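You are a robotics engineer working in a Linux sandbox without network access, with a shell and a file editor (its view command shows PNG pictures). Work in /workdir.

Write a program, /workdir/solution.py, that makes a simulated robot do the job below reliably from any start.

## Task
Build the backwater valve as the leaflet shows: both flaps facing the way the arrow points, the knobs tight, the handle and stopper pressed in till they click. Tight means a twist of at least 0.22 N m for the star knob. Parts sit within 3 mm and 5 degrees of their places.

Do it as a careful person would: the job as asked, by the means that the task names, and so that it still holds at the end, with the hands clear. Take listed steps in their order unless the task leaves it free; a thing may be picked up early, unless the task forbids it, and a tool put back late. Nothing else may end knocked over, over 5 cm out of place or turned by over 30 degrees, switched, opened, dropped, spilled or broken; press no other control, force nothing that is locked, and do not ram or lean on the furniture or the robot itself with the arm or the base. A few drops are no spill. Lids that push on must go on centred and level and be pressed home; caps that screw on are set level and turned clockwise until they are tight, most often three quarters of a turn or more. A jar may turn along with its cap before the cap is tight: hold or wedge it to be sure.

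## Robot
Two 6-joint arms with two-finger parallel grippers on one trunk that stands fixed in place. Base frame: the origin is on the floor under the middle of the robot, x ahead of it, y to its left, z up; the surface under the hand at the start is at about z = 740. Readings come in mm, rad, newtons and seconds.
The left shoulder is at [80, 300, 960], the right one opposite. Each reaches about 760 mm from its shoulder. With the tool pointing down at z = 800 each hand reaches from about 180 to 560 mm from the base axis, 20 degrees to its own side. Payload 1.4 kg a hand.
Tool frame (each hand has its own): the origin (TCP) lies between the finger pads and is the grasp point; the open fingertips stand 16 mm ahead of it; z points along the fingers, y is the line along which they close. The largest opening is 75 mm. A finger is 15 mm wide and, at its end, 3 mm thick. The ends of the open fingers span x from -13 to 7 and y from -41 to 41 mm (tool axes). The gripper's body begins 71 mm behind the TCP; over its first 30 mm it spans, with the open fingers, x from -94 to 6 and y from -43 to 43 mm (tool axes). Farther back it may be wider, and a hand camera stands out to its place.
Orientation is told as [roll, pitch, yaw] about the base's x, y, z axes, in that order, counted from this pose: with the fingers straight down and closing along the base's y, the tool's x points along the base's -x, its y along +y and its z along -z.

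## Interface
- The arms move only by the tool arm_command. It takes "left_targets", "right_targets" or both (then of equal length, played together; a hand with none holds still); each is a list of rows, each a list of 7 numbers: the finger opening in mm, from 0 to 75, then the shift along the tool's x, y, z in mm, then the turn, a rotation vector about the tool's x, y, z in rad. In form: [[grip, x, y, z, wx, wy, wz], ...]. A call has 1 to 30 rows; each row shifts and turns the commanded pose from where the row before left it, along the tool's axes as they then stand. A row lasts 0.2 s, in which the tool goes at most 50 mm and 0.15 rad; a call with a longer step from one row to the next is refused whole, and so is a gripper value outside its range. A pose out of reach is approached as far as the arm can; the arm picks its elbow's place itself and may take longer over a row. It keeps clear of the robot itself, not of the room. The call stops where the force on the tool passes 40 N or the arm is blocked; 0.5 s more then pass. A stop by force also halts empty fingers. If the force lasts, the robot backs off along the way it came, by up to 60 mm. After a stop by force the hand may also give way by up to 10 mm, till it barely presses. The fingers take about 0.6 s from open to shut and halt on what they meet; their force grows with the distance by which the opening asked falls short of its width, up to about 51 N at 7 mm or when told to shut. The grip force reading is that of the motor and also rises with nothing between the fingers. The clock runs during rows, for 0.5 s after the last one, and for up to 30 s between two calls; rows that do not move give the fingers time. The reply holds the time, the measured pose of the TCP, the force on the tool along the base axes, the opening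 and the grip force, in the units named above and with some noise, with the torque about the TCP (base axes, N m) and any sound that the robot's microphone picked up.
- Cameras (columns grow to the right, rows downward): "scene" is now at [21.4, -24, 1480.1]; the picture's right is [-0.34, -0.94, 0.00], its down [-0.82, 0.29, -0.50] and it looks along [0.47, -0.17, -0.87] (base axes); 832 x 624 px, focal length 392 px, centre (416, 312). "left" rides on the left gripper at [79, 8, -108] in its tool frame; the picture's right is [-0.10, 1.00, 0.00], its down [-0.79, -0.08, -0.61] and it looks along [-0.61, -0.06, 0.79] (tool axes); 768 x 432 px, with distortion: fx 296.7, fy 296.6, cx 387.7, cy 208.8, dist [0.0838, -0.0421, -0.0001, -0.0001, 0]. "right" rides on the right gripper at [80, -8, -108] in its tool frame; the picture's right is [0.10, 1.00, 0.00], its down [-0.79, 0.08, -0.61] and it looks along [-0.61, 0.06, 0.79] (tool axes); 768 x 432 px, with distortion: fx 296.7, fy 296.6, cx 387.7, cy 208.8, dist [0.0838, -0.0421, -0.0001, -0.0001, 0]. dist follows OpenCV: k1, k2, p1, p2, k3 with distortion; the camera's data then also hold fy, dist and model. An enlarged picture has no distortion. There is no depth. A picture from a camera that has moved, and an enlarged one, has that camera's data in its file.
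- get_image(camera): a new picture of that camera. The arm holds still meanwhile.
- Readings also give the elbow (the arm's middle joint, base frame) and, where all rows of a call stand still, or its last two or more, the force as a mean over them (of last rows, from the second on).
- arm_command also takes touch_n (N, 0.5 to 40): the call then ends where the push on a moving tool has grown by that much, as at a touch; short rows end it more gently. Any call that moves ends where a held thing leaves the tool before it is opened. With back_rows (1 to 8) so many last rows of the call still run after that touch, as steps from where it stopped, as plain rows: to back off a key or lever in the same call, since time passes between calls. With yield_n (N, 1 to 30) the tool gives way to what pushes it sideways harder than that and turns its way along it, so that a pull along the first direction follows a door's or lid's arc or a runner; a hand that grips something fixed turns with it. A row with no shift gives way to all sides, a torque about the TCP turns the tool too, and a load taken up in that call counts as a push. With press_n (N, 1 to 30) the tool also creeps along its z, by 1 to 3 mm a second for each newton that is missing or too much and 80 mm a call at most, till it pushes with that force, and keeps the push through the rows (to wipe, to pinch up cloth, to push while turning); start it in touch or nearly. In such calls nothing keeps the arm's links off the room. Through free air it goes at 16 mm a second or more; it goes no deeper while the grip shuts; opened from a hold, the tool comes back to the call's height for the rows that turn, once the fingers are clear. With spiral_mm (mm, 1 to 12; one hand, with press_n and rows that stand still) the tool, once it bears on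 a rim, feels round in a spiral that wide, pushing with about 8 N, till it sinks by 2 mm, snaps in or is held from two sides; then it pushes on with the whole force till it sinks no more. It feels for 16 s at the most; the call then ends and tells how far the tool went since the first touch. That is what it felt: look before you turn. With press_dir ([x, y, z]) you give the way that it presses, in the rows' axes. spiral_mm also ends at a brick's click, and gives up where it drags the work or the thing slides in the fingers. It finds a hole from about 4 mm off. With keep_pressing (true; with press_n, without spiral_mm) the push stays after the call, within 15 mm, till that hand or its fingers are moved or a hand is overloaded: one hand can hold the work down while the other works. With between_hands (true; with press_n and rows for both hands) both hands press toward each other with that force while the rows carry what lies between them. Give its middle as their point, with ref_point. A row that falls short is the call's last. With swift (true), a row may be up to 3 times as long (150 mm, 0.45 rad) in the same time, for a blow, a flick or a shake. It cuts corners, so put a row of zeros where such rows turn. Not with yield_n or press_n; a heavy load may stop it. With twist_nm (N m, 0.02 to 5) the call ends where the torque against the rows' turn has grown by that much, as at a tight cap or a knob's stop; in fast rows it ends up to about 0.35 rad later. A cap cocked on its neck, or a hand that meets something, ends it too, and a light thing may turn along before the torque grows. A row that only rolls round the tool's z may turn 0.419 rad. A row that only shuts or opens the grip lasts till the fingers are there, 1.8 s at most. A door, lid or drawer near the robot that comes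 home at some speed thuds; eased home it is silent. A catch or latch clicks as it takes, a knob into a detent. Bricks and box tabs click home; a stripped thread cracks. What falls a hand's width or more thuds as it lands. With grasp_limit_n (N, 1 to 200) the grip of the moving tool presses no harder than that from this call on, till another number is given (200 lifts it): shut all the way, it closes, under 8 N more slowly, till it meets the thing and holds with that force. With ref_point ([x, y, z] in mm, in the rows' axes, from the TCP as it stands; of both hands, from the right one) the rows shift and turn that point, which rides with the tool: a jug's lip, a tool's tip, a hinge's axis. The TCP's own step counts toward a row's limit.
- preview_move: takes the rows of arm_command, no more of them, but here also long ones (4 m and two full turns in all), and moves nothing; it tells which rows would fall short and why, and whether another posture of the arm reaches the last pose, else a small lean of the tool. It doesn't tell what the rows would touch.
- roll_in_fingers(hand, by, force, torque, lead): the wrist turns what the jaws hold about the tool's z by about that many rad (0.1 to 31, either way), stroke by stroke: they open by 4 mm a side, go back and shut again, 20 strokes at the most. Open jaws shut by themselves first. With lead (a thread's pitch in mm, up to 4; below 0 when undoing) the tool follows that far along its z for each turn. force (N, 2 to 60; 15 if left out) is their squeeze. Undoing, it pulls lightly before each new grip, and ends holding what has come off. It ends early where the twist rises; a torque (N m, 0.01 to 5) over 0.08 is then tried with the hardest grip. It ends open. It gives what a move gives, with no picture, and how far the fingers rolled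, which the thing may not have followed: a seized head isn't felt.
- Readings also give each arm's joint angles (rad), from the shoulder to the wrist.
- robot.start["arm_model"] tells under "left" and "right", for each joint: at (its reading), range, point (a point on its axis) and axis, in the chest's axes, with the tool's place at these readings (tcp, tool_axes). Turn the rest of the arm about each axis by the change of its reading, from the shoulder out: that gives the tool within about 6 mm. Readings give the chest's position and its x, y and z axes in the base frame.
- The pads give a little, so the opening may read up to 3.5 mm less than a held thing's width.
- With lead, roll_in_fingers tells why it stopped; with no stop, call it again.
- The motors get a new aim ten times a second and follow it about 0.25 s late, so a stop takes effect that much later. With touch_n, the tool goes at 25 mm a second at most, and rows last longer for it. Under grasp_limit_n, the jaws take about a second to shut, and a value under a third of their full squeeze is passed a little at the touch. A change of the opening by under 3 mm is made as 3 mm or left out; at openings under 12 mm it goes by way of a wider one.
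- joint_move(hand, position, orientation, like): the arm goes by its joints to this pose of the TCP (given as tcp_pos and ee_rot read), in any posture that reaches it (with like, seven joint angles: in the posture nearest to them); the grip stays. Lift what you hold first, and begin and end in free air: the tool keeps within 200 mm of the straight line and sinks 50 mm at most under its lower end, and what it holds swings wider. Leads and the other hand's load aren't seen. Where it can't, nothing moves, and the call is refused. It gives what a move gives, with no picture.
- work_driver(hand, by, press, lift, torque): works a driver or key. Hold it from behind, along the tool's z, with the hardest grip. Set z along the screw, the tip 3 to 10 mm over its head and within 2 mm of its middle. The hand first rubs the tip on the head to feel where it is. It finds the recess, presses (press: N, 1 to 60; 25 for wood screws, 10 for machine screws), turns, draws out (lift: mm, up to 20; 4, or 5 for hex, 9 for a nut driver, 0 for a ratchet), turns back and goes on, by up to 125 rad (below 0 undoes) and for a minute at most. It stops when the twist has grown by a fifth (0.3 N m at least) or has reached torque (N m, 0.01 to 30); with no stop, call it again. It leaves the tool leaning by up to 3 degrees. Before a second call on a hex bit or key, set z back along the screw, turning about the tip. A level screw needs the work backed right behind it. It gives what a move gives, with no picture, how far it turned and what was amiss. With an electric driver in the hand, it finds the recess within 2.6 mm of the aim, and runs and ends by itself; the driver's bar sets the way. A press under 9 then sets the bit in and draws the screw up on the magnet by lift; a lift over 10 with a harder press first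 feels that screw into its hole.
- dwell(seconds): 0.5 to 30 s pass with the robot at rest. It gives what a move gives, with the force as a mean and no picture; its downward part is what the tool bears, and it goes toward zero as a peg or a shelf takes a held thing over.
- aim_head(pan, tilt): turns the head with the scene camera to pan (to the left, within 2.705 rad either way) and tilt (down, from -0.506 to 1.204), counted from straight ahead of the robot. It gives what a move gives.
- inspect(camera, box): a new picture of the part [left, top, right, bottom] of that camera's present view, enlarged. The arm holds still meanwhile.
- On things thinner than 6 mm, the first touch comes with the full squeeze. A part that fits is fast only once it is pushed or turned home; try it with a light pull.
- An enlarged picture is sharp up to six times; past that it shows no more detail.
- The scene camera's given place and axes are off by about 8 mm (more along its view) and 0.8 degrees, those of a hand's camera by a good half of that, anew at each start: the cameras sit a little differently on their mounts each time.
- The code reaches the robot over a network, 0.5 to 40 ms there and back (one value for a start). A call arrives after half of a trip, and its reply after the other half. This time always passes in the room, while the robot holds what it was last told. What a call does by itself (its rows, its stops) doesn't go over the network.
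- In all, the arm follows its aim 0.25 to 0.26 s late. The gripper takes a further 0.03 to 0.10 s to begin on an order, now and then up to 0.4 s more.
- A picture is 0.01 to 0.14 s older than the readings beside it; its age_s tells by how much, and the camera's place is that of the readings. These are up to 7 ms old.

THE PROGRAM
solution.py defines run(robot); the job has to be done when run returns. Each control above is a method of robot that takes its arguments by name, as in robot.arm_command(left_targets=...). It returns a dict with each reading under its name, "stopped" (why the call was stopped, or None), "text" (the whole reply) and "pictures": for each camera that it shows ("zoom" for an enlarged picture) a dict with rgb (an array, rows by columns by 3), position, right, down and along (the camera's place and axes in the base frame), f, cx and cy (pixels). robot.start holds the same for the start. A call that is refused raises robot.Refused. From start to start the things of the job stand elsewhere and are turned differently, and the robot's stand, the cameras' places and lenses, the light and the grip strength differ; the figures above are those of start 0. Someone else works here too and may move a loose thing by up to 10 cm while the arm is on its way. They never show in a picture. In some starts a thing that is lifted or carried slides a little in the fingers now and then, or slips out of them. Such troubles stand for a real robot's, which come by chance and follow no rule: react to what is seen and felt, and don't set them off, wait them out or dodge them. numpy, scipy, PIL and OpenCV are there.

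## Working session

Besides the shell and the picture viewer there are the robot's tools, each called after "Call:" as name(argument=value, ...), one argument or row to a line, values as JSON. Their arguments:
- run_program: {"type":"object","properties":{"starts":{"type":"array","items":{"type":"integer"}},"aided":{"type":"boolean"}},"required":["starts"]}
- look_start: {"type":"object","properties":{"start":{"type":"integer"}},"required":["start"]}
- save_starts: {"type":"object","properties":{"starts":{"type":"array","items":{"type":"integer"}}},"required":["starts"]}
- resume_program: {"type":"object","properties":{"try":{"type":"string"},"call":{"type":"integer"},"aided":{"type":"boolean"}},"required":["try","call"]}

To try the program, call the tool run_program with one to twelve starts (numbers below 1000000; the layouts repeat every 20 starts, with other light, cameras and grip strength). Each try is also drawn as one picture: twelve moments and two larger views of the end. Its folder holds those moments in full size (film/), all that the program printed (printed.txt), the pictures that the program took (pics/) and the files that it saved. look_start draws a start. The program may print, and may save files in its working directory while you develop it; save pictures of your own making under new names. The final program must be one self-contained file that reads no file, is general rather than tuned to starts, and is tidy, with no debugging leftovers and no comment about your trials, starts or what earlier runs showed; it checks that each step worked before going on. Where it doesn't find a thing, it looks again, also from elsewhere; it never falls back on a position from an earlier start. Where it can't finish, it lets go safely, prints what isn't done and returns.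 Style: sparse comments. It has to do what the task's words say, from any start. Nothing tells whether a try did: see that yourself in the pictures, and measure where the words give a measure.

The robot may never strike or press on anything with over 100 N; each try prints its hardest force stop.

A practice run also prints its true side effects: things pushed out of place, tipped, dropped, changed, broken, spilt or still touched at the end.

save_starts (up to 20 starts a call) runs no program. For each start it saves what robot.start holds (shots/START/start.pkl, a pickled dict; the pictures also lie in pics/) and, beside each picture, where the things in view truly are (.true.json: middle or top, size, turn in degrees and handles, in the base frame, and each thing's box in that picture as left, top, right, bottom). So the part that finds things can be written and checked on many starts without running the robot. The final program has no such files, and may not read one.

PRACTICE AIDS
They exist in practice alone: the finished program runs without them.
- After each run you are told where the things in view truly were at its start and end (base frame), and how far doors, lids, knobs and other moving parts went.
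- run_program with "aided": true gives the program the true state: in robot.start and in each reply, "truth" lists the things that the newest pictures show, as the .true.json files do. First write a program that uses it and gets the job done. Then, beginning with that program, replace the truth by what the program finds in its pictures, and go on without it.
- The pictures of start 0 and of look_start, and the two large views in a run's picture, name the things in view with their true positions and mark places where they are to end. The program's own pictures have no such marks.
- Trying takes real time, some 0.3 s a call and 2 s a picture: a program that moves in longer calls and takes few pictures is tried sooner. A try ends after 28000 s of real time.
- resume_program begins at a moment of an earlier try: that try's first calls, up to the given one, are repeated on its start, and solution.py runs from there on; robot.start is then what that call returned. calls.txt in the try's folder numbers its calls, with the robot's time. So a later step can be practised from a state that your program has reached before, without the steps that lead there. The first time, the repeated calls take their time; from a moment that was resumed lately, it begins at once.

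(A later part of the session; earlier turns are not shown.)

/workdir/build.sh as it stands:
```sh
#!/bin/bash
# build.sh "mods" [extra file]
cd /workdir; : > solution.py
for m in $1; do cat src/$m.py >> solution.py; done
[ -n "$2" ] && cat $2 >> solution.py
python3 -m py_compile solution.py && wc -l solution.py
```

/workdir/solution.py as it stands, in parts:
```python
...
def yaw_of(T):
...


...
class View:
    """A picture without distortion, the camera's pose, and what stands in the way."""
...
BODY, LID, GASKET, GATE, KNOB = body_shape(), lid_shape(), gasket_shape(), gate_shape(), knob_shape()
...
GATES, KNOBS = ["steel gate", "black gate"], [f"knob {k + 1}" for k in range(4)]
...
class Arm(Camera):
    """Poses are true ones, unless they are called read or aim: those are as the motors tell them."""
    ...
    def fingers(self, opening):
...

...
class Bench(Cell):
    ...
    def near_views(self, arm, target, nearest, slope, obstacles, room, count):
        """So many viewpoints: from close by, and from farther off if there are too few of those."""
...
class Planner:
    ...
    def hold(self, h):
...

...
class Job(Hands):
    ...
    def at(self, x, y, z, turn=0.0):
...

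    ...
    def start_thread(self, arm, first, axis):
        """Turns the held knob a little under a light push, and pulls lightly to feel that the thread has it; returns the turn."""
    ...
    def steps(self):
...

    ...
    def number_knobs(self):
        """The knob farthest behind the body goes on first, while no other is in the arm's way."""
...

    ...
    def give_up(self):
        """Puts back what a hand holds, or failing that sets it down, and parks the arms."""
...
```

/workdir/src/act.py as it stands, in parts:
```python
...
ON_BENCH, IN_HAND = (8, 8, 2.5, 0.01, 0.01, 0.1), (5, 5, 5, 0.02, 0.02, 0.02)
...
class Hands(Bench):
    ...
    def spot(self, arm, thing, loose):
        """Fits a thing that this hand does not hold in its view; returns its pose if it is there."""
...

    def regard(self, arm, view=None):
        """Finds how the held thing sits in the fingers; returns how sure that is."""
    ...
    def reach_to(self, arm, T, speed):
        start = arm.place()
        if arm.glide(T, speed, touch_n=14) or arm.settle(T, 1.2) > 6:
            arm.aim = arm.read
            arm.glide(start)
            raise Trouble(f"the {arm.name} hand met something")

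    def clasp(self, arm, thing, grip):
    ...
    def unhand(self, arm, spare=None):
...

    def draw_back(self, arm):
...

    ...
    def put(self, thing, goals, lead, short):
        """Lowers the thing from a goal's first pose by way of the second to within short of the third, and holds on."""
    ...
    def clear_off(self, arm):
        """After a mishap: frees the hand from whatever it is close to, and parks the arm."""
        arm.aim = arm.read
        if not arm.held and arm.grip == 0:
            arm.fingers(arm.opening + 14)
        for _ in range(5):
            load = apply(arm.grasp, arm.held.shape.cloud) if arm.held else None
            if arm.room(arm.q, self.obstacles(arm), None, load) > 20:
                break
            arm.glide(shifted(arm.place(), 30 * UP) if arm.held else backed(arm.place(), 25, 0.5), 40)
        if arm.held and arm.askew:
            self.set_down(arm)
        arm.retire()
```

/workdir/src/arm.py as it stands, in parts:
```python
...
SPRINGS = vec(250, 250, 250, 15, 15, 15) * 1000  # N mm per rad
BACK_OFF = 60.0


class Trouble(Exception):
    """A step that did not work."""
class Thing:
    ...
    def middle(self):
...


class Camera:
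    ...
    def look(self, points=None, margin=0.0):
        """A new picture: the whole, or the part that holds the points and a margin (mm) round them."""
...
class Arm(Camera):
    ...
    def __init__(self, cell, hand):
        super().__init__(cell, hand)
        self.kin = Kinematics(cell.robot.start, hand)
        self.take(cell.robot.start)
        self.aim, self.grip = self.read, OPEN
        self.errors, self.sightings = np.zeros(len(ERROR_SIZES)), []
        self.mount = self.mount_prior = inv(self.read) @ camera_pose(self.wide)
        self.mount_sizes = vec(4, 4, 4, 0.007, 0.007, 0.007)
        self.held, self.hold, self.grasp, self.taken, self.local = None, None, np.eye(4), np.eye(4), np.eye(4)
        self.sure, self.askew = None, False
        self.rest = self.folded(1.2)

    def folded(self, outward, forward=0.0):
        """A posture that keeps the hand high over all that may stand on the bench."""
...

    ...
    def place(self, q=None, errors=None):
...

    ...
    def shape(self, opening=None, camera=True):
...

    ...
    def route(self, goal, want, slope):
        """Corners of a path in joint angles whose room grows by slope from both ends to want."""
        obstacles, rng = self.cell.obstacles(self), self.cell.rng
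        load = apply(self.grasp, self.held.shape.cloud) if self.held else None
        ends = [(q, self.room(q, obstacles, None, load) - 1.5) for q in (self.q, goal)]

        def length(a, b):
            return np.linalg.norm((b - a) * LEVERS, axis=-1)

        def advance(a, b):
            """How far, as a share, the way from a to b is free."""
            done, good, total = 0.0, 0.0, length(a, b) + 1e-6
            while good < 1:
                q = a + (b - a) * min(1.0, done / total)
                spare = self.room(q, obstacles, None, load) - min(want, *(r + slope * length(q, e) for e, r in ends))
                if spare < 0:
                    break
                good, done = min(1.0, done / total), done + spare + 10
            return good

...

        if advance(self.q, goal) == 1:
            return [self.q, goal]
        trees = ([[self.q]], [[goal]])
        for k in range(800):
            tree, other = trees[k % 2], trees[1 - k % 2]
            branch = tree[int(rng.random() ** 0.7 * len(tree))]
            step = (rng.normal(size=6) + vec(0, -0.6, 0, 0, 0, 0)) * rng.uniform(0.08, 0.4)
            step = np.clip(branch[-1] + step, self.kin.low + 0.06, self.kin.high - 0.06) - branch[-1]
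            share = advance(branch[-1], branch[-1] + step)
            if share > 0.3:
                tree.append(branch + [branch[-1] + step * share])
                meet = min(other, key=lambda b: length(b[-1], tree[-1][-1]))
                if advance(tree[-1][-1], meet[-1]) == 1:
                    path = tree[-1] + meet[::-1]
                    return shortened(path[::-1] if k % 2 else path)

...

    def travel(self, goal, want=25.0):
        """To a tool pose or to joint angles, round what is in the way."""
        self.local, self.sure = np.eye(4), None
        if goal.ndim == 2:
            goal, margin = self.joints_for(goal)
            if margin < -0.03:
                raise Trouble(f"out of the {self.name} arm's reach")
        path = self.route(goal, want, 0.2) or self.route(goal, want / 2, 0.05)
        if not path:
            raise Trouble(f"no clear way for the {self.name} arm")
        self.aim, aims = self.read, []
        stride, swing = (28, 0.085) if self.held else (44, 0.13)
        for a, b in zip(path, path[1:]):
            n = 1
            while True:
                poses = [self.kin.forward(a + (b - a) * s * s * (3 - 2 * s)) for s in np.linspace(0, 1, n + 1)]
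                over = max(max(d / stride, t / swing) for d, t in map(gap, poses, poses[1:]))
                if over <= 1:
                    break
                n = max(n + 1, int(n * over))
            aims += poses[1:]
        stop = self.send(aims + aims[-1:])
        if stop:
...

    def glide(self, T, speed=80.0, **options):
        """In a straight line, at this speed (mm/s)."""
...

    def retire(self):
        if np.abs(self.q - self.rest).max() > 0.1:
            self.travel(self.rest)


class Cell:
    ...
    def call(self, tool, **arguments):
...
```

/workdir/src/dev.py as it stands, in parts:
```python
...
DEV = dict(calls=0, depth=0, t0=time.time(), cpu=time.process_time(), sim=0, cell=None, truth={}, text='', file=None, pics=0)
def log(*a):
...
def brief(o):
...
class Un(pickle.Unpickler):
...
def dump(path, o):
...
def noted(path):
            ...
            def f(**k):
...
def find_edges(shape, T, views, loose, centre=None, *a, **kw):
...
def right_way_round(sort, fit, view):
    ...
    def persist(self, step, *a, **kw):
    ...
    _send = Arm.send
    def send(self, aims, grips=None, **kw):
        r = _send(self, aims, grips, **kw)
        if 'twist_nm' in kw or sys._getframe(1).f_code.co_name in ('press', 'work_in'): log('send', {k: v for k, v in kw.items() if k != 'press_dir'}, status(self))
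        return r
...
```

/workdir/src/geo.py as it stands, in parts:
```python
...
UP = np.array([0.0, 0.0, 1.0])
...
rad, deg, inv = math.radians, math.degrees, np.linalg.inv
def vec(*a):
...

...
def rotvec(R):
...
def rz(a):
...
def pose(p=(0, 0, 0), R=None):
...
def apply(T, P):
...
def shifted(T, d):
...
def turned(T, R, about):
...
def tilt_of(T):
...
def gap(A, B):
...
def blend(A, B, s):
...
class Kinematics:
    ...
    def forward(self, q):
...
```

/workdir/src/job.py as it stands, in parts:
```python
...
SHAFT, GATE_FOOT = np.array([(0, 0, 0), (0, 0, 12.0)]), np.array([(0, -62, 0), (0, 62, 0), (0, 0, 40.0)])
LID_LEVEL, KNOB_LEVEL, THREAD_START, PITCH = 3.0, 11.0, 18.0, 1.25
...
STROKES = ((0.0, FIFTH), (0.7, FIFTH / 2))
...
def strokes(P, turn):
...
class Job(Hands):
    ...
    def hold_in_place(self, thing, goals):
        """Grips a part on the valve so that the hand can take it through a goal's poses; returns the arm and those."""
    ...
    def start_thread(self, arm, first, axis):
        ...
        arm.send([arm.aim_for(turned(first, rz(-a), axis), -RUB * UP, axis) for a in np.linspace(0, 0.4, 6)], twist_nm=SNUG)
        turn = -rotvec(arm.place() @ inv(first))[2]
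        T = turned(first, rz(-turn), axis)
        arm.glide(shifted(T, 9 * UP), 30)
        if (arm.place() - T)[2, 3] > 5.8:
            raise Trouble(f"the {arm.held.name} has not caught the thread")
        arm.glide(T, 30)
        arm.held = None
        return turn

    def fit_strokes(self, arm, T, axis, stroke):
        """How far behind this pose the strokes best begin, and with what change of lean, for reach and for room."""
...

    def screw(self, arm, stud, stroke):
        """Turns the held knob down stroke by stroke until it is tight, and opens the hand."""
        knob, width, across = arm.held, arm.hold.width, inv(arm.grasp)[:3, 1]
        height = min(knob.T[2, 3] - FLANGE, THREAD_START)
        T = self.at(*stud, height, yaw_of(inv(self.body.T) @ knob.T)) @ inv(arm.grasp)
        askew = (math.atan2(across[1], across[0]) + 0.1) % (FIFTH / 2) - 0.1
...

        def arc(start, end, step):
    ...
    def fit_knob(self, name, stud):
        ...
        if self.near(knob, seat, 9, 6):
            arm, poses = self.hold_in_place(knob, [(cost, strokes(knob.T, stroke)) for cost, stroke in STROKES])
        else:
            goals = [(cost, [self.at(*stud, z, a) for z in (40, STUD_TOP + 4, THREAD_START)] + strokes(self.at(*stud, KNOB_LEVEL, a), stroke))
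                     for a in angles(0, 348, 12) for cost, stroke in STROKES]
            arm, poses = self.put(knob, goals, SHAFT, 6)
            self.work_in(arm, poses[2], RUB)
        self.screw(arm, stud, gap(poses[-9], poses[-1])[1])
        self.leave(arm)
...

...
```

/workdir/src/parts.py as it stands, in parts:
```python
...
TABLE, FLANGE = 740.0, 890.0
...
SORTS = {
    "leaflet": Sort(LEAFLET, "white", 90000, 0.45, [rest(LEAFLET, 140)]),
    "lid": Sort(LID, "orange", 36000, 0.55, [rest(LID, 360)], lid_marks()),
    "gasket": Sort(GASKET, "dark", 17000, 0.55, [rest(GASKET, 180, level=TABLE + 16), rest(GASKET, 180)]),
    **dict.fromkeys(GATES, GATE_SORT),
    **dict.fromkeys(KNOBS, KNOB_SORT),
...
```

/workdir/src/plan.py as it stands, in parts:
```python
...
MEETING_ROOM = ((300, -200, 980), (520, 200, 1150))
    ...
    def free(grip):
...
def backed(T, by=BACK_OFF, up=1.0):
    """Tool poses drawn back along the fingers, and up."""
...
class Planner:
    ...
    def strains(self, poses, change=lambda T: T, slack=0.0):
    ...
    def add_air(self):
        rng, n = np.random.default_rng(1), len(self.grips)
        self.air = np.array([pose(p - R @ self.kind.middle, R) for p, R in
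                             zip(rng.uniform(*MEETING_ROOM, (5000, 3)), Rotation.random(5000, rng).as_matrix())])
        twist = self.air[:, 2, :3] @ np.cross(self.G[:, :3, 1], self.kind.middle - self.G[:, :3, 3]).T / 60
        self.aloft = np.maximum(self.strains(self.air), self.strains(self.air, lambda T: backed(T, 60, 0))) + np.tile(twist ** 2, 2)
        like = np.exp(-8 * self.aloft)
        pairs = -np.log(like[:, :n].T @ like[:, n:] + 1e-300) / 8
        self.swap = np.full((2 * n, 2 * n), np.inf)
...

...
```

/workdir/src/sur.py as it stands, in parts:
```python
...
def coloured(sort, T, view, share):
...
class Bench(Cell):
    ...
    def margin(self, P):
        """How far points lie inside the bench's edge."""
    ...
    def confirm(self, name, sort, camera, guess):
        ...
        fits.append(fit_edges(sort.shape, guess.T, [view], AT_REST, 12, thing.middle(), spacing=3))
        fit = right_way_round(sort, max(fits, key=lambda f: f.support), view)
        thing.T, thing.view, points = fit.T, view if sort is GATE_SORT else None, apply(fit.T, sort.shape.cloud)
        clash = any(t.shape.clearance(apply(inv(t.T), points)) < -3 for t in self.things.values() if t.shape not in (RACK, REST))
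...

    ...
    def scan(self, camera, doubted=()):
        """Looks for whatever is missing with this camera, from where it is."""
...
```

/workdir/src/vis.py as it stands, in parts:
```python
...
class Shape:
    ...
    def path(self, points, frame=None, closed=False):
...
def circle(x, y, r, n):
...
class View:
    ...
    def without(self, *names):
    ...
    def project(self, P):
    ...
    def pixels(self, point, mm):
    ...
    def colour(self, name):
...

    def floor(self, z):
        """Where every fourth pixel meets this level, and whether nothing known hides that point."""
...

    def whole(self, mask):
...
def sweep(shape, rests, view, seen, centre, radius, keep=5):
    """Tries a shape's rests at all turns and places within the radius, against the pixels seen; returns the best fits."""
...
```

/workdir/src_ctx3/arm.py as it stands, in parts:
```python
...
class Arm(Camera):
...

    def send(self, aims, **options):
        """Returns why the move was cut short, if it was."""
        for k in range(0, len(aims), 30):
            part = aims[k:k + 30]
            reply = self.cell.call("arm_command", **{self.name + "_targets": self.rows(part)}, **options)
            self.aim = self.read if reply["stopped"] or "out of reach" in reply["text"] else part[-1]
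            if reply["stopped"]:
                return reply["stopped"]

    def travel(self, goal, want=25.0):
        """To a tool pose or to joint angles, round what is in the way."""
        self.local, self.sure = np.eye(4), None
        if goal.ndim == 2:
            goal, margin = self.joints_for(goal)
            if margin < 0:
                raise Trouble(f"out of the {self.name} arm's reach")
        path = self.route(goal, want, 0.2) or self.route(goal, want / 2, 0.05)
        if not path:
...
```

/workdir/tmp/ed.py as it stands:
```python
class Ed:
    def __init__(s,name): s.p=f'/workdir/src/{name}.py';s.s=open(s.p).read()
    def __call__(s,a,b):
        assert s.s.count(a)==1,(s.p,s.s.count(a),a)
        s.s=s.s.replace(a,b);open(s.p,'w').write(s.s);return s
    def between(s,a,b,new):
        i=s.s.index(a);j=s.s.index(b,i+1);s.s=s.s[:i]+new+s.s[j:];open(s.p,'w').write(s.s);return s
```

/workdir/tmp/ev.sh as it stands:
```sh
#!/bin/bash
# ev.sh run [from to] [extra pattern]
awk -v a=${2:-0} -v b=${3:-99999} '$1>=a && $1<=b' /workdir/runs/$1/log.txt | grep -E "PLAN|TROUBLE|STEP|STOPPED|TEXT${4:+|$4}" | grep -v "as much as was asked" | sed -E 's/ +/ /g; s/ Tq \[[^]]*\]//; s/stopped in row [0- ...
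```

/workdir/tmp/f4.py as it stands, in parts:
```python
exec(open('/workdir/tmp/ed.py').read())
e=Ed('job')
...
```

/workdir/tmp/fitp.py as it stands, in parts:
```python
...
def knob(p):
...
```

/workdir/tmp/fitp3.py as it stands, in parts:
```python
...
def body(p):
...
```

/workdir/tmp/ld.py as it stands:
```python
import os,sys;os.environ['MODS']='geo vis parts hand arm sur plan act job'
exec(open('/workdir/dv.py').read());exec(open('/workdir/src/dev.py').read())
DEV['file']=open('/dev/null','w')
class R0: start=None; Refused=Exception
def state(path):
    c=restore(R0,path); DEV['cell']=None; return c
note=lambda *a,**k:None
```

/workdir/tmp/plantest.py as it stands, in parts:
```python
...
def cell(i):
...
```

```bash
cd /workdir; cp -r src src_029; cat > tmp/p1.py <<'E'
exec(open('/workdir/tmp/ed.py').read())
e=Ed('arm')
e.between('    def send(self, aims','    def travel(','''    def send(self, aims, **options):
        """Returns why the move was cut short, if it was."""
        aims = list(aims)
        while aims:
            rows, last = [], self.aim
            while aims and len(rows) < 30:
                d, a = gap(last, aims[0])
                n = int(max(d / 48, a / 0.147)) + 1
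                before, last = last, aims.pop(0) if n == 1 else blend(last, aims[0], 1 / n)
                step = inv(before) @ last
                rows.append([float(v) for v in (self.grip, *step[:3, 3], *rotvec(step))])
            reply = self.cell.call("arm_command", **{self.name + "_targets": rows}, **options)
            self.aim = self.read if reply["stopped"] or "out of reach" in reply["text"] else last
            if reply["stopped"]:
                return reply["stopped"]

''')
e('''        """Corners of a path in joint angles whose room grows by slope from both ends to want."""
        obstacles, rng = self.cell.obstacles(self), self.cell.rng
        load = apply(self.grasp, self.held.shape.cloud) if self.held else None
        ends = [(q, self.room(q, obstacles, None, load) - 1.5) for q in (self.q, goal)]
''','''        """Corners of a path in joint angles whose room grows by slope from both ends to want; a load stays over the bench."""
        obstacles, rng = self.cell.obstacles(self), self.cell.rng
        load = apply(self.grasp, self.held.shape.cloud) if self.held else None

        def room(q):
            over = self.cell.margin(apply(self.place(q), load.mean(0))) / 3 if self.held else math.inf
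            return min(self.room(q, obstacles, None, load), over)

        ends = [(q, room(q) - 1.5) for q in (self.q, goal)]
        low, high = np.minimum.reduce([self.kin.low + EASY, self.q, goal]), np.maximum.reduce([self.kin.high - EASY, self.q, goal])
''')
e('spare = self.room(q, obstacles, None, load) - min(want','spare = room(q) - min(want')
e('np.clip(branch[-1] + step, self.kin.low + 0.06, self.kin.high - 0.06)','np.clip(branch[-1] + step, low, high)')
e('BACK_OFF = 60.0\n','BACK_OFF = 60.0\nEASY = vec(0.1, 0.1, 0.45, 0.12, 0.35, 0.12)  # how far a detour stays from the joints\' ends\n')
e('''        stride, swing = (28, 0.085) if self.held else (44, 0.13)
        for a, b in zip(path, path[1:]):
            n = 1
            while True:
                poses = [self.kin.forward(a + (b - a) * s * s * (3 - 2 * s)) for s in np.linspace(0, 1, n + 1)]
                over = max(max(d / stride, t / swing) for d, t in map(gap, poses, poses[1:]))
''','''        stride, swing = (28, 0.085) if self.held else (44, 0.13)
        for a, b in zip(path, path[1:]):
            n = 1
            while True:
                joints = [a + (b - a) * s * s * (3 - 2 * s) for s in np.linspace(0, 1, n + 1)]
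                poses, ease = list(map(self.kin.forward, joints)), (np.clip(q[2] + 0.1, 0.5, 1) for q in joints)
                over = max(max(d / stride, t / swing) / share for (d, t), share in zip(map(gap, poses, poses[1:]), ease))
''')
e('''    def retire(self):
        if np.abs(self.q - self.rest).max() > 0.1:
            self.travel(self.rest)
''','''    def retire(self):
        rest = self.folded(0 if self.held else 1.2)
        if np.abs(self.q - rest).max() > 0.1:
            self.travel(rest)
''')
e("        self.rest = self.folded(1.2)\n","")
e=Ed('job')
e('''        turn = -rotvec(arm.place() @ inv(first))[2]
        T = turned(first, rz(-turn), axis)
        arm.glide(shifted(T, 9 * UP), 30)
        if (arm.place() - T)[2, 3] > 5.8:
            raise Trouble(f"the {arm.held.name} has not caught the thread")
        arm.glide(T, 30)
        arm.held = None
        return turn
''','''        turn = -rotvec(arm.place() @ inv(first))[2]
        T = turned(first, rz(-turn), axis)
        for by in (9, 15):
            arm.glide(shifted(T, by * UP), 30)
            if (arm.place() - T)[2, 3] < 0.62 * by:
                arm.glide(T, 30)
                arm.held = None
                return turn
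        raise Trouble(f"the {arm.held.name} has not caught the thread")
''')
e('''    def screw(self, arm, stud, stroke):''','''    def screw(self, arm, stud, height, stroke):''')
e('''        height = min(knob.T[2, 3] - FLANGE, THREAD_START)
''','')
e('''            arm, poses = self.hold_in_place(knob, [(cost, strokes(knob.T, stroke)) for cost, stroke in STROKES])
''','''            arm, poses = self.hold_in_place(knob, [(cost, strokes(knob.T, stroke)) for cost, stroke in STROKES])
            height = min(knob.T[2, 3] - FLANGE, THREAD_START)
''')
e('''            arm, poses = self.put(knob, goals, SHAFT, 6)
''','''            (arm, poses), height = self.put(knob, goals, SHAFT, 6), THREAD_START
''')
e('self.screw(arm, stud, gap(','self.screw(arm, stud, height, gap(')
e('tries=6','tries=9')
e=Ed('act')
e('''            arm.glide(shifted(arm.place(), 30 * UP) if arm.held else backed(arm.place(), 25, 0.5), 40)
        if arm.held and arm.askew:''','''            start = arm.place()
            arm.glide(shifted(start, 25 * UP) if arm.held else backed(start, 25, 0.5), 40)
            if arm.held and (arm.place() - start)[2, 3] < 12 and arm.force[2] < -8:
                arm.glide(start, 40)
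                self.unhand(arm)
        if arm.held and arm.askew:''')
e('"""After a mishap: frees the hand from whatever it is close to, and parks the arm."""','"""After a mishap: frees the hand from whatever it is close to, leaving what sticks fast, and parks the arm."""')
e=Ed('plan')
e('''        self.aloft = np.maximum(self.strains(self.air), self.strains(self.air, lambda T: backed(T, 60, 0))) + np.tile(twist ** 2, 2)
''','''        self.aloft = np.maximum(self.strains(self.air), self.strains(self.air, lambda T: backed(T, 60, 0))) + np.tile(twist ** 2, 2)
        self.aloft += np.clip(1 - self.cell.margin(middles) / 120, 0, 2)[:, None] / 2
''')
e('''        self.air = np.array([pose(p - R @ self.kind.middle, R) for p, R in
                             zip(rng.uniform(*MEETING_ROOM, (5000, 3)), Rotation.random(5000, rng).as_matrix())])
''','''        middles = rng.uniform(*MEETING_ROOM, (5000, 3))
        self.air = np.array([pose(p - R @ self.kind.middle, R) for p, R in zip(middles, Rotation.random(5000, rng).as_matrix())])
''')
e=Ed('vis')
e('''    def floor(self, z):''','''    def overlap(self, shape, T, colour, centre):
        """How well the shape's silhouette agrees with the pixels of this colour round the centre."""
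        window, filled = np.zeros((2, *self.free.shape), np.uint8)
        cv2.circle(window, self.project(centre).astype(int), int(self.pixels(centre, 0.8 * math.dist(*shape.bounds))), 1, -1)
        for corners in shape.corners:
            cv2.fillConvexPoly(filled, cv2.convexHull(self.project(apply(T, corners)).astype(np.int32)), 1)
        found = self.colour(colour) * window
        return (found & filled).sum() / max((found | filled).sum(), 1)

    def floor(self, z):''')
e=Ed('sur')
e('''        fit = right_way_round(sort, max(fits, key=lambda f: f.support), view)
''','''        fit = max(fits, key=lambda f: f.support + 0.5 * view.overlap(sort.shape, f.T, sort.colour, thing.middle()))
        fit = right_way_round(sort, fit, view)
''')
e=Ed('dev')
e('''    def send(self, aims, grips=None, **kw):
        r = _send(self, aims, grips, **kw)''','''    def send(self, aims, **kw):
        r = _send(self, aims, **kw)''')
E
python tmp/p1.py; grep -n "\.rest\b" src/{arm,sur,act,job}.py | grep -v "self.rest\[" | head; grep -n "batches" src/*.py | head; tmp/ev.sh 029_start25 1040 1125 "confirm|spot|way" | cut -c1-180 | head -40
```

```text
src/geo.py:33:def batches(items, size):
src/plan.py:148:        parts = (change(some[:, None] @ self.G) for some in batches(poses, 100))
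src/vis.py:101:        for some in batches(np.flatnonzero(near), 1000):
1054 1960s STOPPED the torque grew by the amount asked
1057 1964s STOPPED the torque grew by the amount asked
1063 1979s === STEP handle
1064 1979s PLAN handle 0.0: (take right w56([0,3,42] 38)) put <58.9,0.3,-5.9 y-0 t0>
1067 1987s ~ spot HANDLE sup 0.28 n 178 moved [ 7.7 -18.3 -2.5 0.2 0.1 -0.1]
1067 1987s spot right handle (8 8 2.50 0.01 0.01 0.10) 
1067 1987s TROUBLE in grab : the handle is not where it was
1067 1987s TROUBLE in take : the handle is not where it was
1067 1987s TROUBLE in put : the handle is not where it was
1069 1994s confirm handle HANDLE scene fit0.83/40
1070 1994s ~ way HANDLE sup 0.73 n 227 share [1. 0.84] <142.1,-221.7,-149.9 y-117 t0>
1070 1994s `confirm -> handle 
1070 1994s PLAN handle 0.0: (take right w56([0,-3,42] 38)) put <58.9,0.3,-5.9 y180 t0>
1073 2002s ~ spot HANDLE sup 0.26 n 177 moved [ 4.2 -17.9 -1.6 0.2 -0.1 -0. ]
1073 2002s spot right handle (8 8 2.50 0.01 0.01 0.10) 
1073 2002s TROUBLE in grab : the handle is not where it was
1073 2002s TROUBLE in take : the handle is not where it was
1073 2002s TROUBLE in put : the handle is not where it was
1075 2009s confirm handle HANDLE scene fit0.83/40
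1076 2009s ~ way HANDLE sup 0.73 n 227 share [1. 0.84] <142.1,-221.6,-149.9 y-117 t0>
1076 2009s `confirm -> handle 
1076 2009s PLAN handle 0.0: (take right w56([0,-3,42] 38)) put <58.9,0.3,-5.9 y180 t0>
1079 2018s ~ spot HANDLE sup 0.27 n 178 moved [ 4. -19.7 -0.5 -0. -0.1 -0.1]
1079 2018s spot right handle (8 8 2.50 0.01 0.01 0.10) 
1079 2018s TROUBLE in grab : the handle is not where it was
1079 2018s TROUBLE in take : the handle is not where it was
1079 2018s TROUBLE in put : the handle is not where it was
1081 2024s confirm handle HANDLE scene fit0.83/40
1082 2024s ~ way HANDLE sup 0.73 n 227 share [1. 0.84] <142.1,-221.8,-149.9 y-117 t0>
1082 2024s `confirm -> handle 
1082 2024s PLAN handle 0.0: (take right w56([0,-3,42] 38)) put <58.9,0.3,-5.9 y180 t0>
1085 2033s ~ spot HANDLE sup 0.27 n 172 moved [ 3.7 -15.6 -2.8 0.2 0.3 0.4]
1085 2033s spot right handle (8 8 2.50 0.01 0.01 0.10) 
1085 2033s TROUBLE in grab : the handle is not where it was
1085 2033s TROUBLE in take : the handle is not where it was
1085 2033s TROUBLE in put : the handle is not where it was
1087 2039s confirm handle HANDLE scene fit0.83/40
1088 2039s ~ way HANDLE sup 0.69 n 238 share [1. 0.71] <194.2,-228.7,-133.7 y-117 t98>
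1088 2039s `confirm -> handle 
1088 2039s PLAN handle 3.5: (take right w56([0,0,48] 112)) (lay <318.6,-183.0,-133.7 y86 t98>) (take right w56([0,-3,47] 75)) put <58.9,0.3,-5.9 y180 t0>
```

```bash
cd /workdir; cat > tmp/p2.py <<'E'
exec(open('/workdir/tmp/ed.py').read())
e=Ed('act')
e.between('    def spot(self','    def regard(','''    def spot(self, arm, thing, loose):
        """Fits a thing that this hand does not hold in its view; returns its pose if it is there."""
        view = arm.look(thing.corners(), 14).without(thing.name)
        fit = find_edges(thing.shape, thing.T, [view], loose)
        if fit.support > 0.4 and coloured(SORTS[thing.name], fit.T, view, 0.3):
            return fit.T

    def pinpoint(self, arm, thing):
        """Corrects the pose of a loose thing from close by; one that is gone is looked for round there."""
        thing.T, was = self.spot(arm, thing, thing.play), thing.T
        if thing.T is None:
            thing.T = was
            del self.things[thing.name]
            self.scan(arm)
            raise Trouble(f"the {thing.name} is not where it should be")

''')
e('''            T = self.spot(arm, thing, ON_BENCH)
            if T is None:
                del self.things[thing.name]
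                raise Trouble(f"the {thing.name} is not where it was")
            thing.T = T
            moved''','''            self.pinpoint(arm, thing)
            T = thing.T
            moved''')
e('''        thing.T = P
        self.draw_back(arm)
        T = self.spot(arm, thing, ON_BENCH)
        if T is None:
            del self.things[thing.name]
            raise Trouble(f"the {thing.name} did not stay where it was laid")
        thing.T = T
''','''        thing.T, thing.play = P, ON_BENCH
        self.draw_back(arm)
        self.pinpoint(arm, thing)
''')
e('''ON_BENCH, IN_HAND = (8, 8, 2.5, 0.01, 0.01, 0.1), (5, 5, 5, 0.02, 0.02, 0.02)
''','''IN_HAND = (5, 5, 5, 0.02, 0.02, 0.02)
''')
e=Ed('arm')
e('''    def __init__(self, name, shape, T):
        self.name, self.shape, self.T = name, shape, T
''','''    def __init__(self, name, shape, T, play=ON_BENCH):
        self.name, self.shape, self.T, self.play = name, shape, T, play
''')
e('BACK_OFF = 60.0\n','BACK_OFF = 60.0\nON_BENCH, FALLEN = (8, 8, 2.5, 0.01, 0.01, 0.1), (8, 8, 4, 0.05, 0.05, 0.1)  # how far a thing may be off its known pose\n')
e=Ed('act')
e('''        thing.T, was = self.spot(arm, thing, thing.play), thing.T
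        if thing.T is None:
            thing.T = was
            del self.things[thing.name]
            self.scan(arm)
            raise Trouble(f"the {thing.name} is not where it should be")
''','''        T = self.spot(arm, thing, thing.play)
        if T is None:
            del self.things[thing.name]
            self.scan(arm)
            raise Trouble(f"the {thing.name} is not where it should be")
        thing.T = T
''')
E
python tmp/p2.py; cat > tmp/t12.py <<'E'
exec(open('/workdir/tmp/ld.py').read())
import glob
for f in ['runs/029_start25/n1070_way_HANDLE.pkl','runs/029_start25/n1076_way_HANDLE.pkl','runs/029_start25/n1088_way_HANDLE.pkl']+sorted(glob.glob('runs/029_start3[0-3]/n00*_way_[HKS]*.pkl'))[:14]:
    d=noted(f);v=d['view'];sort=next(s for s in SORTS.values() if s.shape is d['shape'])
    mid=apply(d['fit'].T,sum(sort.shape.bounds)/2)
    fits=sweep(sort.shape,sort.rests,v,v.whole(v.floor(TABLE)[1]),mid,22)
    print(f[9:-4],' '.join(f"t{deg(tilt_of(x.T)):.0f}:{x.support:.2f}/{v.overlap(sort.shape,x.T,sort.colour,mid):.2f}" for x in fits))
E
python tmp/t12.py
```

```text
start25/n1070_way_HANDLE t0:0.71/0.68 t0:0.71/0.67 t98:0.69/0.75 t98:0.69/0.75 t98:0.68/0.75 t180:0.43/0.67 t180:0.42/0.67
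start25/n1076_way_HANDLE t0:0.71/0.67 t0:0.71/0.67 t98:0.69/0.75 t98:0.69/0.75 t98:0.69/0.75 t180:0.43/0.67 t180:0.41/0.68
start25/n1088_way_HANDLE t98:0.69/0.75 t98:0.69/0.75 t98:0.68/0.75 t0:0.56/0.70 t0:0.51/0.71 t180:0.42/0.67 t180:0.38/0.73
start30/n0015_way_KNOB t0:0.79/0.89 t0:0.78/0.90 t180:0.59/0.88 t180:0.58/0.88 t59:0.37/0.78 t59:0.37/0.72 t90:0.29/0.79 t59:0.29/0.71
start30/n0016_way_KNOB t0:0.84/0.85 t180:0.63/0.83 t180:0.62/0.83 t59:0.54/0.83 t59:0.54/0.83 t90:0.37/0.80 t59:0.35/0.75 t90:0.30/0.75
start30/n0017_way_KNOB t0:0.80/0.84 t0:0.79/0.84 t180:0.60/0.82 t59:0.53/0.82 t59:0.35/0.74 t59:0.32/0.69 t90:0.32/0.77 t59:0.32/0.70
start30/n0018_way_KNOB t0:0.78/0.81 t0:0.78/0.82 t0:0.77/0.82 t180:0.58/0.80 t59:0.44/0.78 t59:0.44/0.76 t59:0.34/0.71 t90:0.28/0.71
start30/n0019_way_HANDLE t98:0.74/0.76 t98:0.73/0.76 t0:0.60/0.66 t98:0.46/0.65 t180:0.45/0.80 t180:0.38/0.71 t98:0.26/0.03
start30/n0020_way_STOPPER t0:0.79/0.92 t106:0.61/0.92 t180:0.58/0.79 t64:0.54/0.92 t64:0.53/0.92 t64:0.53/0.91 t64:0.52/0.92 t64:0.43/0.89
start31/n0015_way_KNOB t0:0.79/0.88 t0:0.79/0.88 t180:0.60/0.88 t180:0.59/0.88 t59:0.52/0.87 t59:0.51/0.87 t59:0.43/0.58 t90:0.35/0.69
start31/n0016_way_KNOB t0:0.81/0.68 t0:0.81/0.68 t180:0.62/0.67 t59:0.62/0.67 t180:0.62/0.67 t59:0.62/0.67 t59:0.53/0.46 t90:0.38/0.63
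start31/n0017_way_KNOB t0:0.82/0.88 t0:0.81/0.88 t0:0.81/0.87 t180:0.62/0.87 t180:0.62/0.87 t59:0.43/0.57 t59:0.32/0.75 t90:0.32/0.81
start31/n0018_way_KNOB t0:0.85/0.88 t0:0.85/0.88 t180:0.67/0.87 t59:0.56/0.88 t59:0.55/0.88 t90:0.40/0.83 t59:0.33/0.75 t90:0.31/0.80
start31/n0019_way_HANDLE t98:0.69/0.70 t98:0.69/0.70 t98:0.69/0.70 t0:0.49/0.67 t0:0.49/0.68 t180:0.44/0.69 t0:0.26/0.47
start31/n0020_way_STOPPER t0:0.77/0.93 t106:0.54/0.93 t64:0.47/0.93 t64:0.46/0.92 t64:0.45/0.94 t180:0.45/0.82 t64:0.44/0.93 t64:0.35/0.85
start32/n0015_way_KNOB t0:0.67/0.77 t0:0.66/0.77 t180:0.52/0.74 t180:0.51/0.75 t59:0.35/0.65 t59:0.34/0.63 t59:0.33/0.65 t90:0.29/0.64
start32/n0016_way_KNOB t0:0.76/0.90 t0:0.75/0.90 t0:0.75/0.91 t180:0.57/0.89 t180:0.57/0.89 t59:0.51/0.88 t59:0.45/0.58 t90:0.30/0.82
```

```bash
cd /workdir; sed -i 's/f.support + 0.5 \* view.overlap/f.support + 0.7 * view.overlap/' src/sur.py; python - <<'E'
import json,glob
d=json.load(open(glob.glob('/workdir/shots/11/pics/*scene.true.json')[0]))
d=d['things'] if isinstance(d,dict) else d
for t in d: print(json.dumps(t)[:260])
E
cat b.sh
```

```text
{"name": "steel flap gate", "centre": [691.0, 302.0, 815.0], "size": [19.0, 124.0, 130.0], "yaw": -160.0, "tilt": 2, "foot_top_z": [750.0, 880.0], "box": [308, 266, 360, 306]}
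{"name": "black flap gate", "centre": [757.0, 326.0, 815.0], "size": [19.0, 124.0, 130.0], "yaw": -160.0, "tilt": 2, "foot_top_z": [750.0, 880.0], "box": [307, 250, 356, 275]}
{"name": "lid gasket", "centre": [449.0, 373.0, 757.0], "size": [220.0, 180.0, 3.0], "yaw": -76.0, "tilt": 0, "foot_top_z": [756.0, 759.0], "box": [230, 337, 332, 411]}
{"name": "backwater valve lid", "centre": [611.0, -295.0, 758.0], "size": [224.0, 184.0, 36.0], "yaw": -91.0, "tilt": 0, "foot_top_z": [740.0, 776.0], "box": [510, 315, 608, 384]}
{"name": "star knob", "centre": [397.0, 171.0, 753.0], "size": [37.0, 38.0, 26.0], "yaw": 180.0, "tilt": 0, "foot_top_z": [740.0, 766.0], "box": [353, 391, 370, 408]}
{"name": "star knob", "centre": [434.0, -338.0, 753.0], "size": [37.0, 38.0, 26.0], "yaw": -110.0, "tilt": 0, "foot_top_z": [740.0, 766.0], "box": [577, 400, 597, 418]}
{"name": "star knob", "centre": [440.0, -61.0, 753.0], "size": [37.0, 38.0, 26.0], "yaw": -75.0, "tilt": 0, "foot_top_z": [740.0, 766.0], "box": [455, 385, 472, 402]}
{"name": "star knob", "centre": [411.0, 81.0, 753.0], "size": [37.0, 38.0, 26.0], "yaw": -2.0, "tilt": 0, "foot_top_z": [740.0, 766.0], "box": [394, 390, 410, 407]}
{"name": "locking handle", "centre": [349.0, -91.0, 752.0], "size": [56.0, 22.0, 58.0], "yaw": -30.0, "tilt": 98, "foot_top_z": [737.0, 767.0], "box": [465, 424, 494, 453]}
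{"name": "test stopper", "centre": [442.0, -453.0, 756.0], "size": [35.0, 35.0, 32.0], "yaw": -21.0, "tilt": 0, "foot_top_z": [740.0, 772.0], "box": [630, 405, 640, 420]}
{"name": "lever block", "centre": [415.0, -240.0, 757.0], "size": [70.0, 70.0, 34.0], "yaw": -90.0, "tilt": 0, "foot_top_z": [740.0, 774.0], "box": [525, 393, 565, 432]}
{"name": "gasket rest", "centre": [449.0, 373.0, 748.0], "size": [130.0, 176.0, 16.0], "yaw": -76.0, "tilt": 0, "foot_top_z": [740.0, 756.0], "box": [252, 355, 314, 411]}
{"name": "gate rack", "centre": [728.0, 316.0, 762.0], "size": [120.0, 140.0, 45.0], "yaw": 20.0, "tilt": 0, "foot_top_z": [740.0, 785.0], "box": [312, 270, 365, 312]}
#!/bin/bash
# dev build; optional extra file
/workdir/build.sh "geo vis parts hand arm sur plan act job dev" $1
```

```bash
cd /workdir; cat >> src/dev.py <<'E'
def pack(view):
    v = copy.copy(view); v.tone = v.free = None; v.maps = {}; v.rgb = cv2.imencode('.png', view.rgb)[1]; return v
def unpack(v):
    rgb = cv2.imdecode(v.rgb, 1); w = View(dict(rgb=rgb, f=v.f, cx=v.c[0] + .5, cy=v.c[1] + .5), v.T); w.blocks = v.blocks; w.free = w.free & (rgb.max(2) > 0); return w
E
cat > tmp/drops.py <<'E'


# drop tests
DROP = dict(armed=False, left=0, rng=None, at=None, name=None)
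RECORD = True
_clasp2 = Job.clasp
def clasp2(self, arm, thing, grip):
    _clasp2(self, arm, thing, grip)
    DROP['armed'] = DROP['left'] > 0 and DROP['rng'].random() < (0.5 if thing.shape is GATE and DROP['n'] == 0 else 1.0)
    DROP['n'] += 1
Job.clasp = clasp2
_send2 = Arm.send
def send2(self, aims, **kw):
    if DROP['armed'] and self.held and sys._getframe(1).f_code.co_name == 'travel':
        k = min(len(aims) - 1, int(DROP['rng'].uniform(3, 32)))
        DROP['armed'], DROP['left'] = False, DROP['left'] - 1
        _send2(self, aims[:k], **kw)
        DROP['at'], DROP['name'] = self.held.middle(), self.held.name
        log(f'DROP {self.held.name} row {k}/{len(aims)} at', brief(self.held.T), DROP['at'].round(0))
        self.fingers(min(75, self.hold.width + 22)); self.fingers(0)
        log('DROP did not come off')
        return
    return _send2(self, aims, **kw)
Arm.send = send2
_recover2 = Job.recover
def recover2(self):
    _recover2(self)
    if DROP['at'] is not None and RECORD:
        at, DROP['at'] = DROP['at'] * (1, 1, 0) + 780 * UP, None
        views = [self.head.look(), self.head.look(at, 230)]
        truths = [DEV['truth']]
        for arm in sorted(self.arms, key=lambda a: math.dist(a.kin.base, at))[:1]:
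            for q in self.near_views(arm, at, 300, 0.75, self.obstacles(arm), 70, 2)[:1]:
                with contextlib.suppress(Trouble):
                    arm.travel(q, 60); views.append(arm.look()); truths.append(DEV['truth'])
            arm.retire()
        key = {'steel gate': 'steel flap', 'black gate': 'black flap', 'lid': 'valve lid', 'gasket': 'lid gasket', 'stopper': 'stopper', 'handle': 'handle'}.get(DROP['name'], 'star knob')
        ts = [t for tr in truths for t in tr if key in t['name'] and not any(k.shape is SORTS[DROP['name']].shape and math.dist(k.middle(), t['centre']) < 18 for k in self.things.values())]
        log('DROP LANDED', [(t['centre'], apply(inv(self.body.T), t['centre']).round(0).tolist(), t['yaw'], t['tilt']) for t in ts[:1]])
        dump(f"drop_{DEV['calls']}.pkl", dict(cell=self, views=list(map(pack, views)), name=DROP['name'], at=at, truth=ts[:1]))
Job.recover = recover2
def fast_screw(self, arm, stud, height, stroke):
    knob = arm.held
    T = self.at(*stud, height, yaw_of(inv(self.body.T) @ knob.T)) @ inv(arm.grasp)
    self.start_thread(arm, T, self.at(*stud, height)[:3, 3]); arm.fingers(arm.hold.width + 17)
def run(robot):
    job = Job(robot); Job.screw = fast_screw
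    _check = Job.check
    Job.check = lambda self, name, *a: None if name in KNOBS else _check(self, name, *a)
    DROP['rng'] = np.random.default_rng(int(robot.start['pictures']['scene']['rgb'].sum()))
    job.persist(job.survey, tries=2); job.number_knobs(); out = []
    for name, step, *arguments in job.steps():
        DROP.update(left=1, n=0)
        try:
            job.persist(step, name, *arguments, tries=TRIES); out.append(name + (' ok' if DROP['left'] == 0 else ' (no drop)'))
        except Exception as why:
            log('STEP FAILED', name, traceback.format_exc() if not isinstance(why, Trouble) else why); out.append(f'{name} FAILED ({str(why)[:40]})')
            with contextlib.suppress(Exception): job.give_up()
        job.done.append(name)
    print('; '.join(out))
TRIES = 3
E
./b.sh tmp/drops.py; python -c "
import ast;ast.parse(open('/workdir/solution.py').read())"; python tmp/plantest.py 11 "steel gate,knob 1" 2>&1 | tail -5
```

```text
2817 solution.py
-- 11
  steel gate 6.1 2.9s Lw44([-6,0,125] 52) PASS t91 Rw6([0,-41,97] 60) put-90
  knob 1     0.5 0.8s Lw37([1,1,12] 52) put11 s18
rss 164
```

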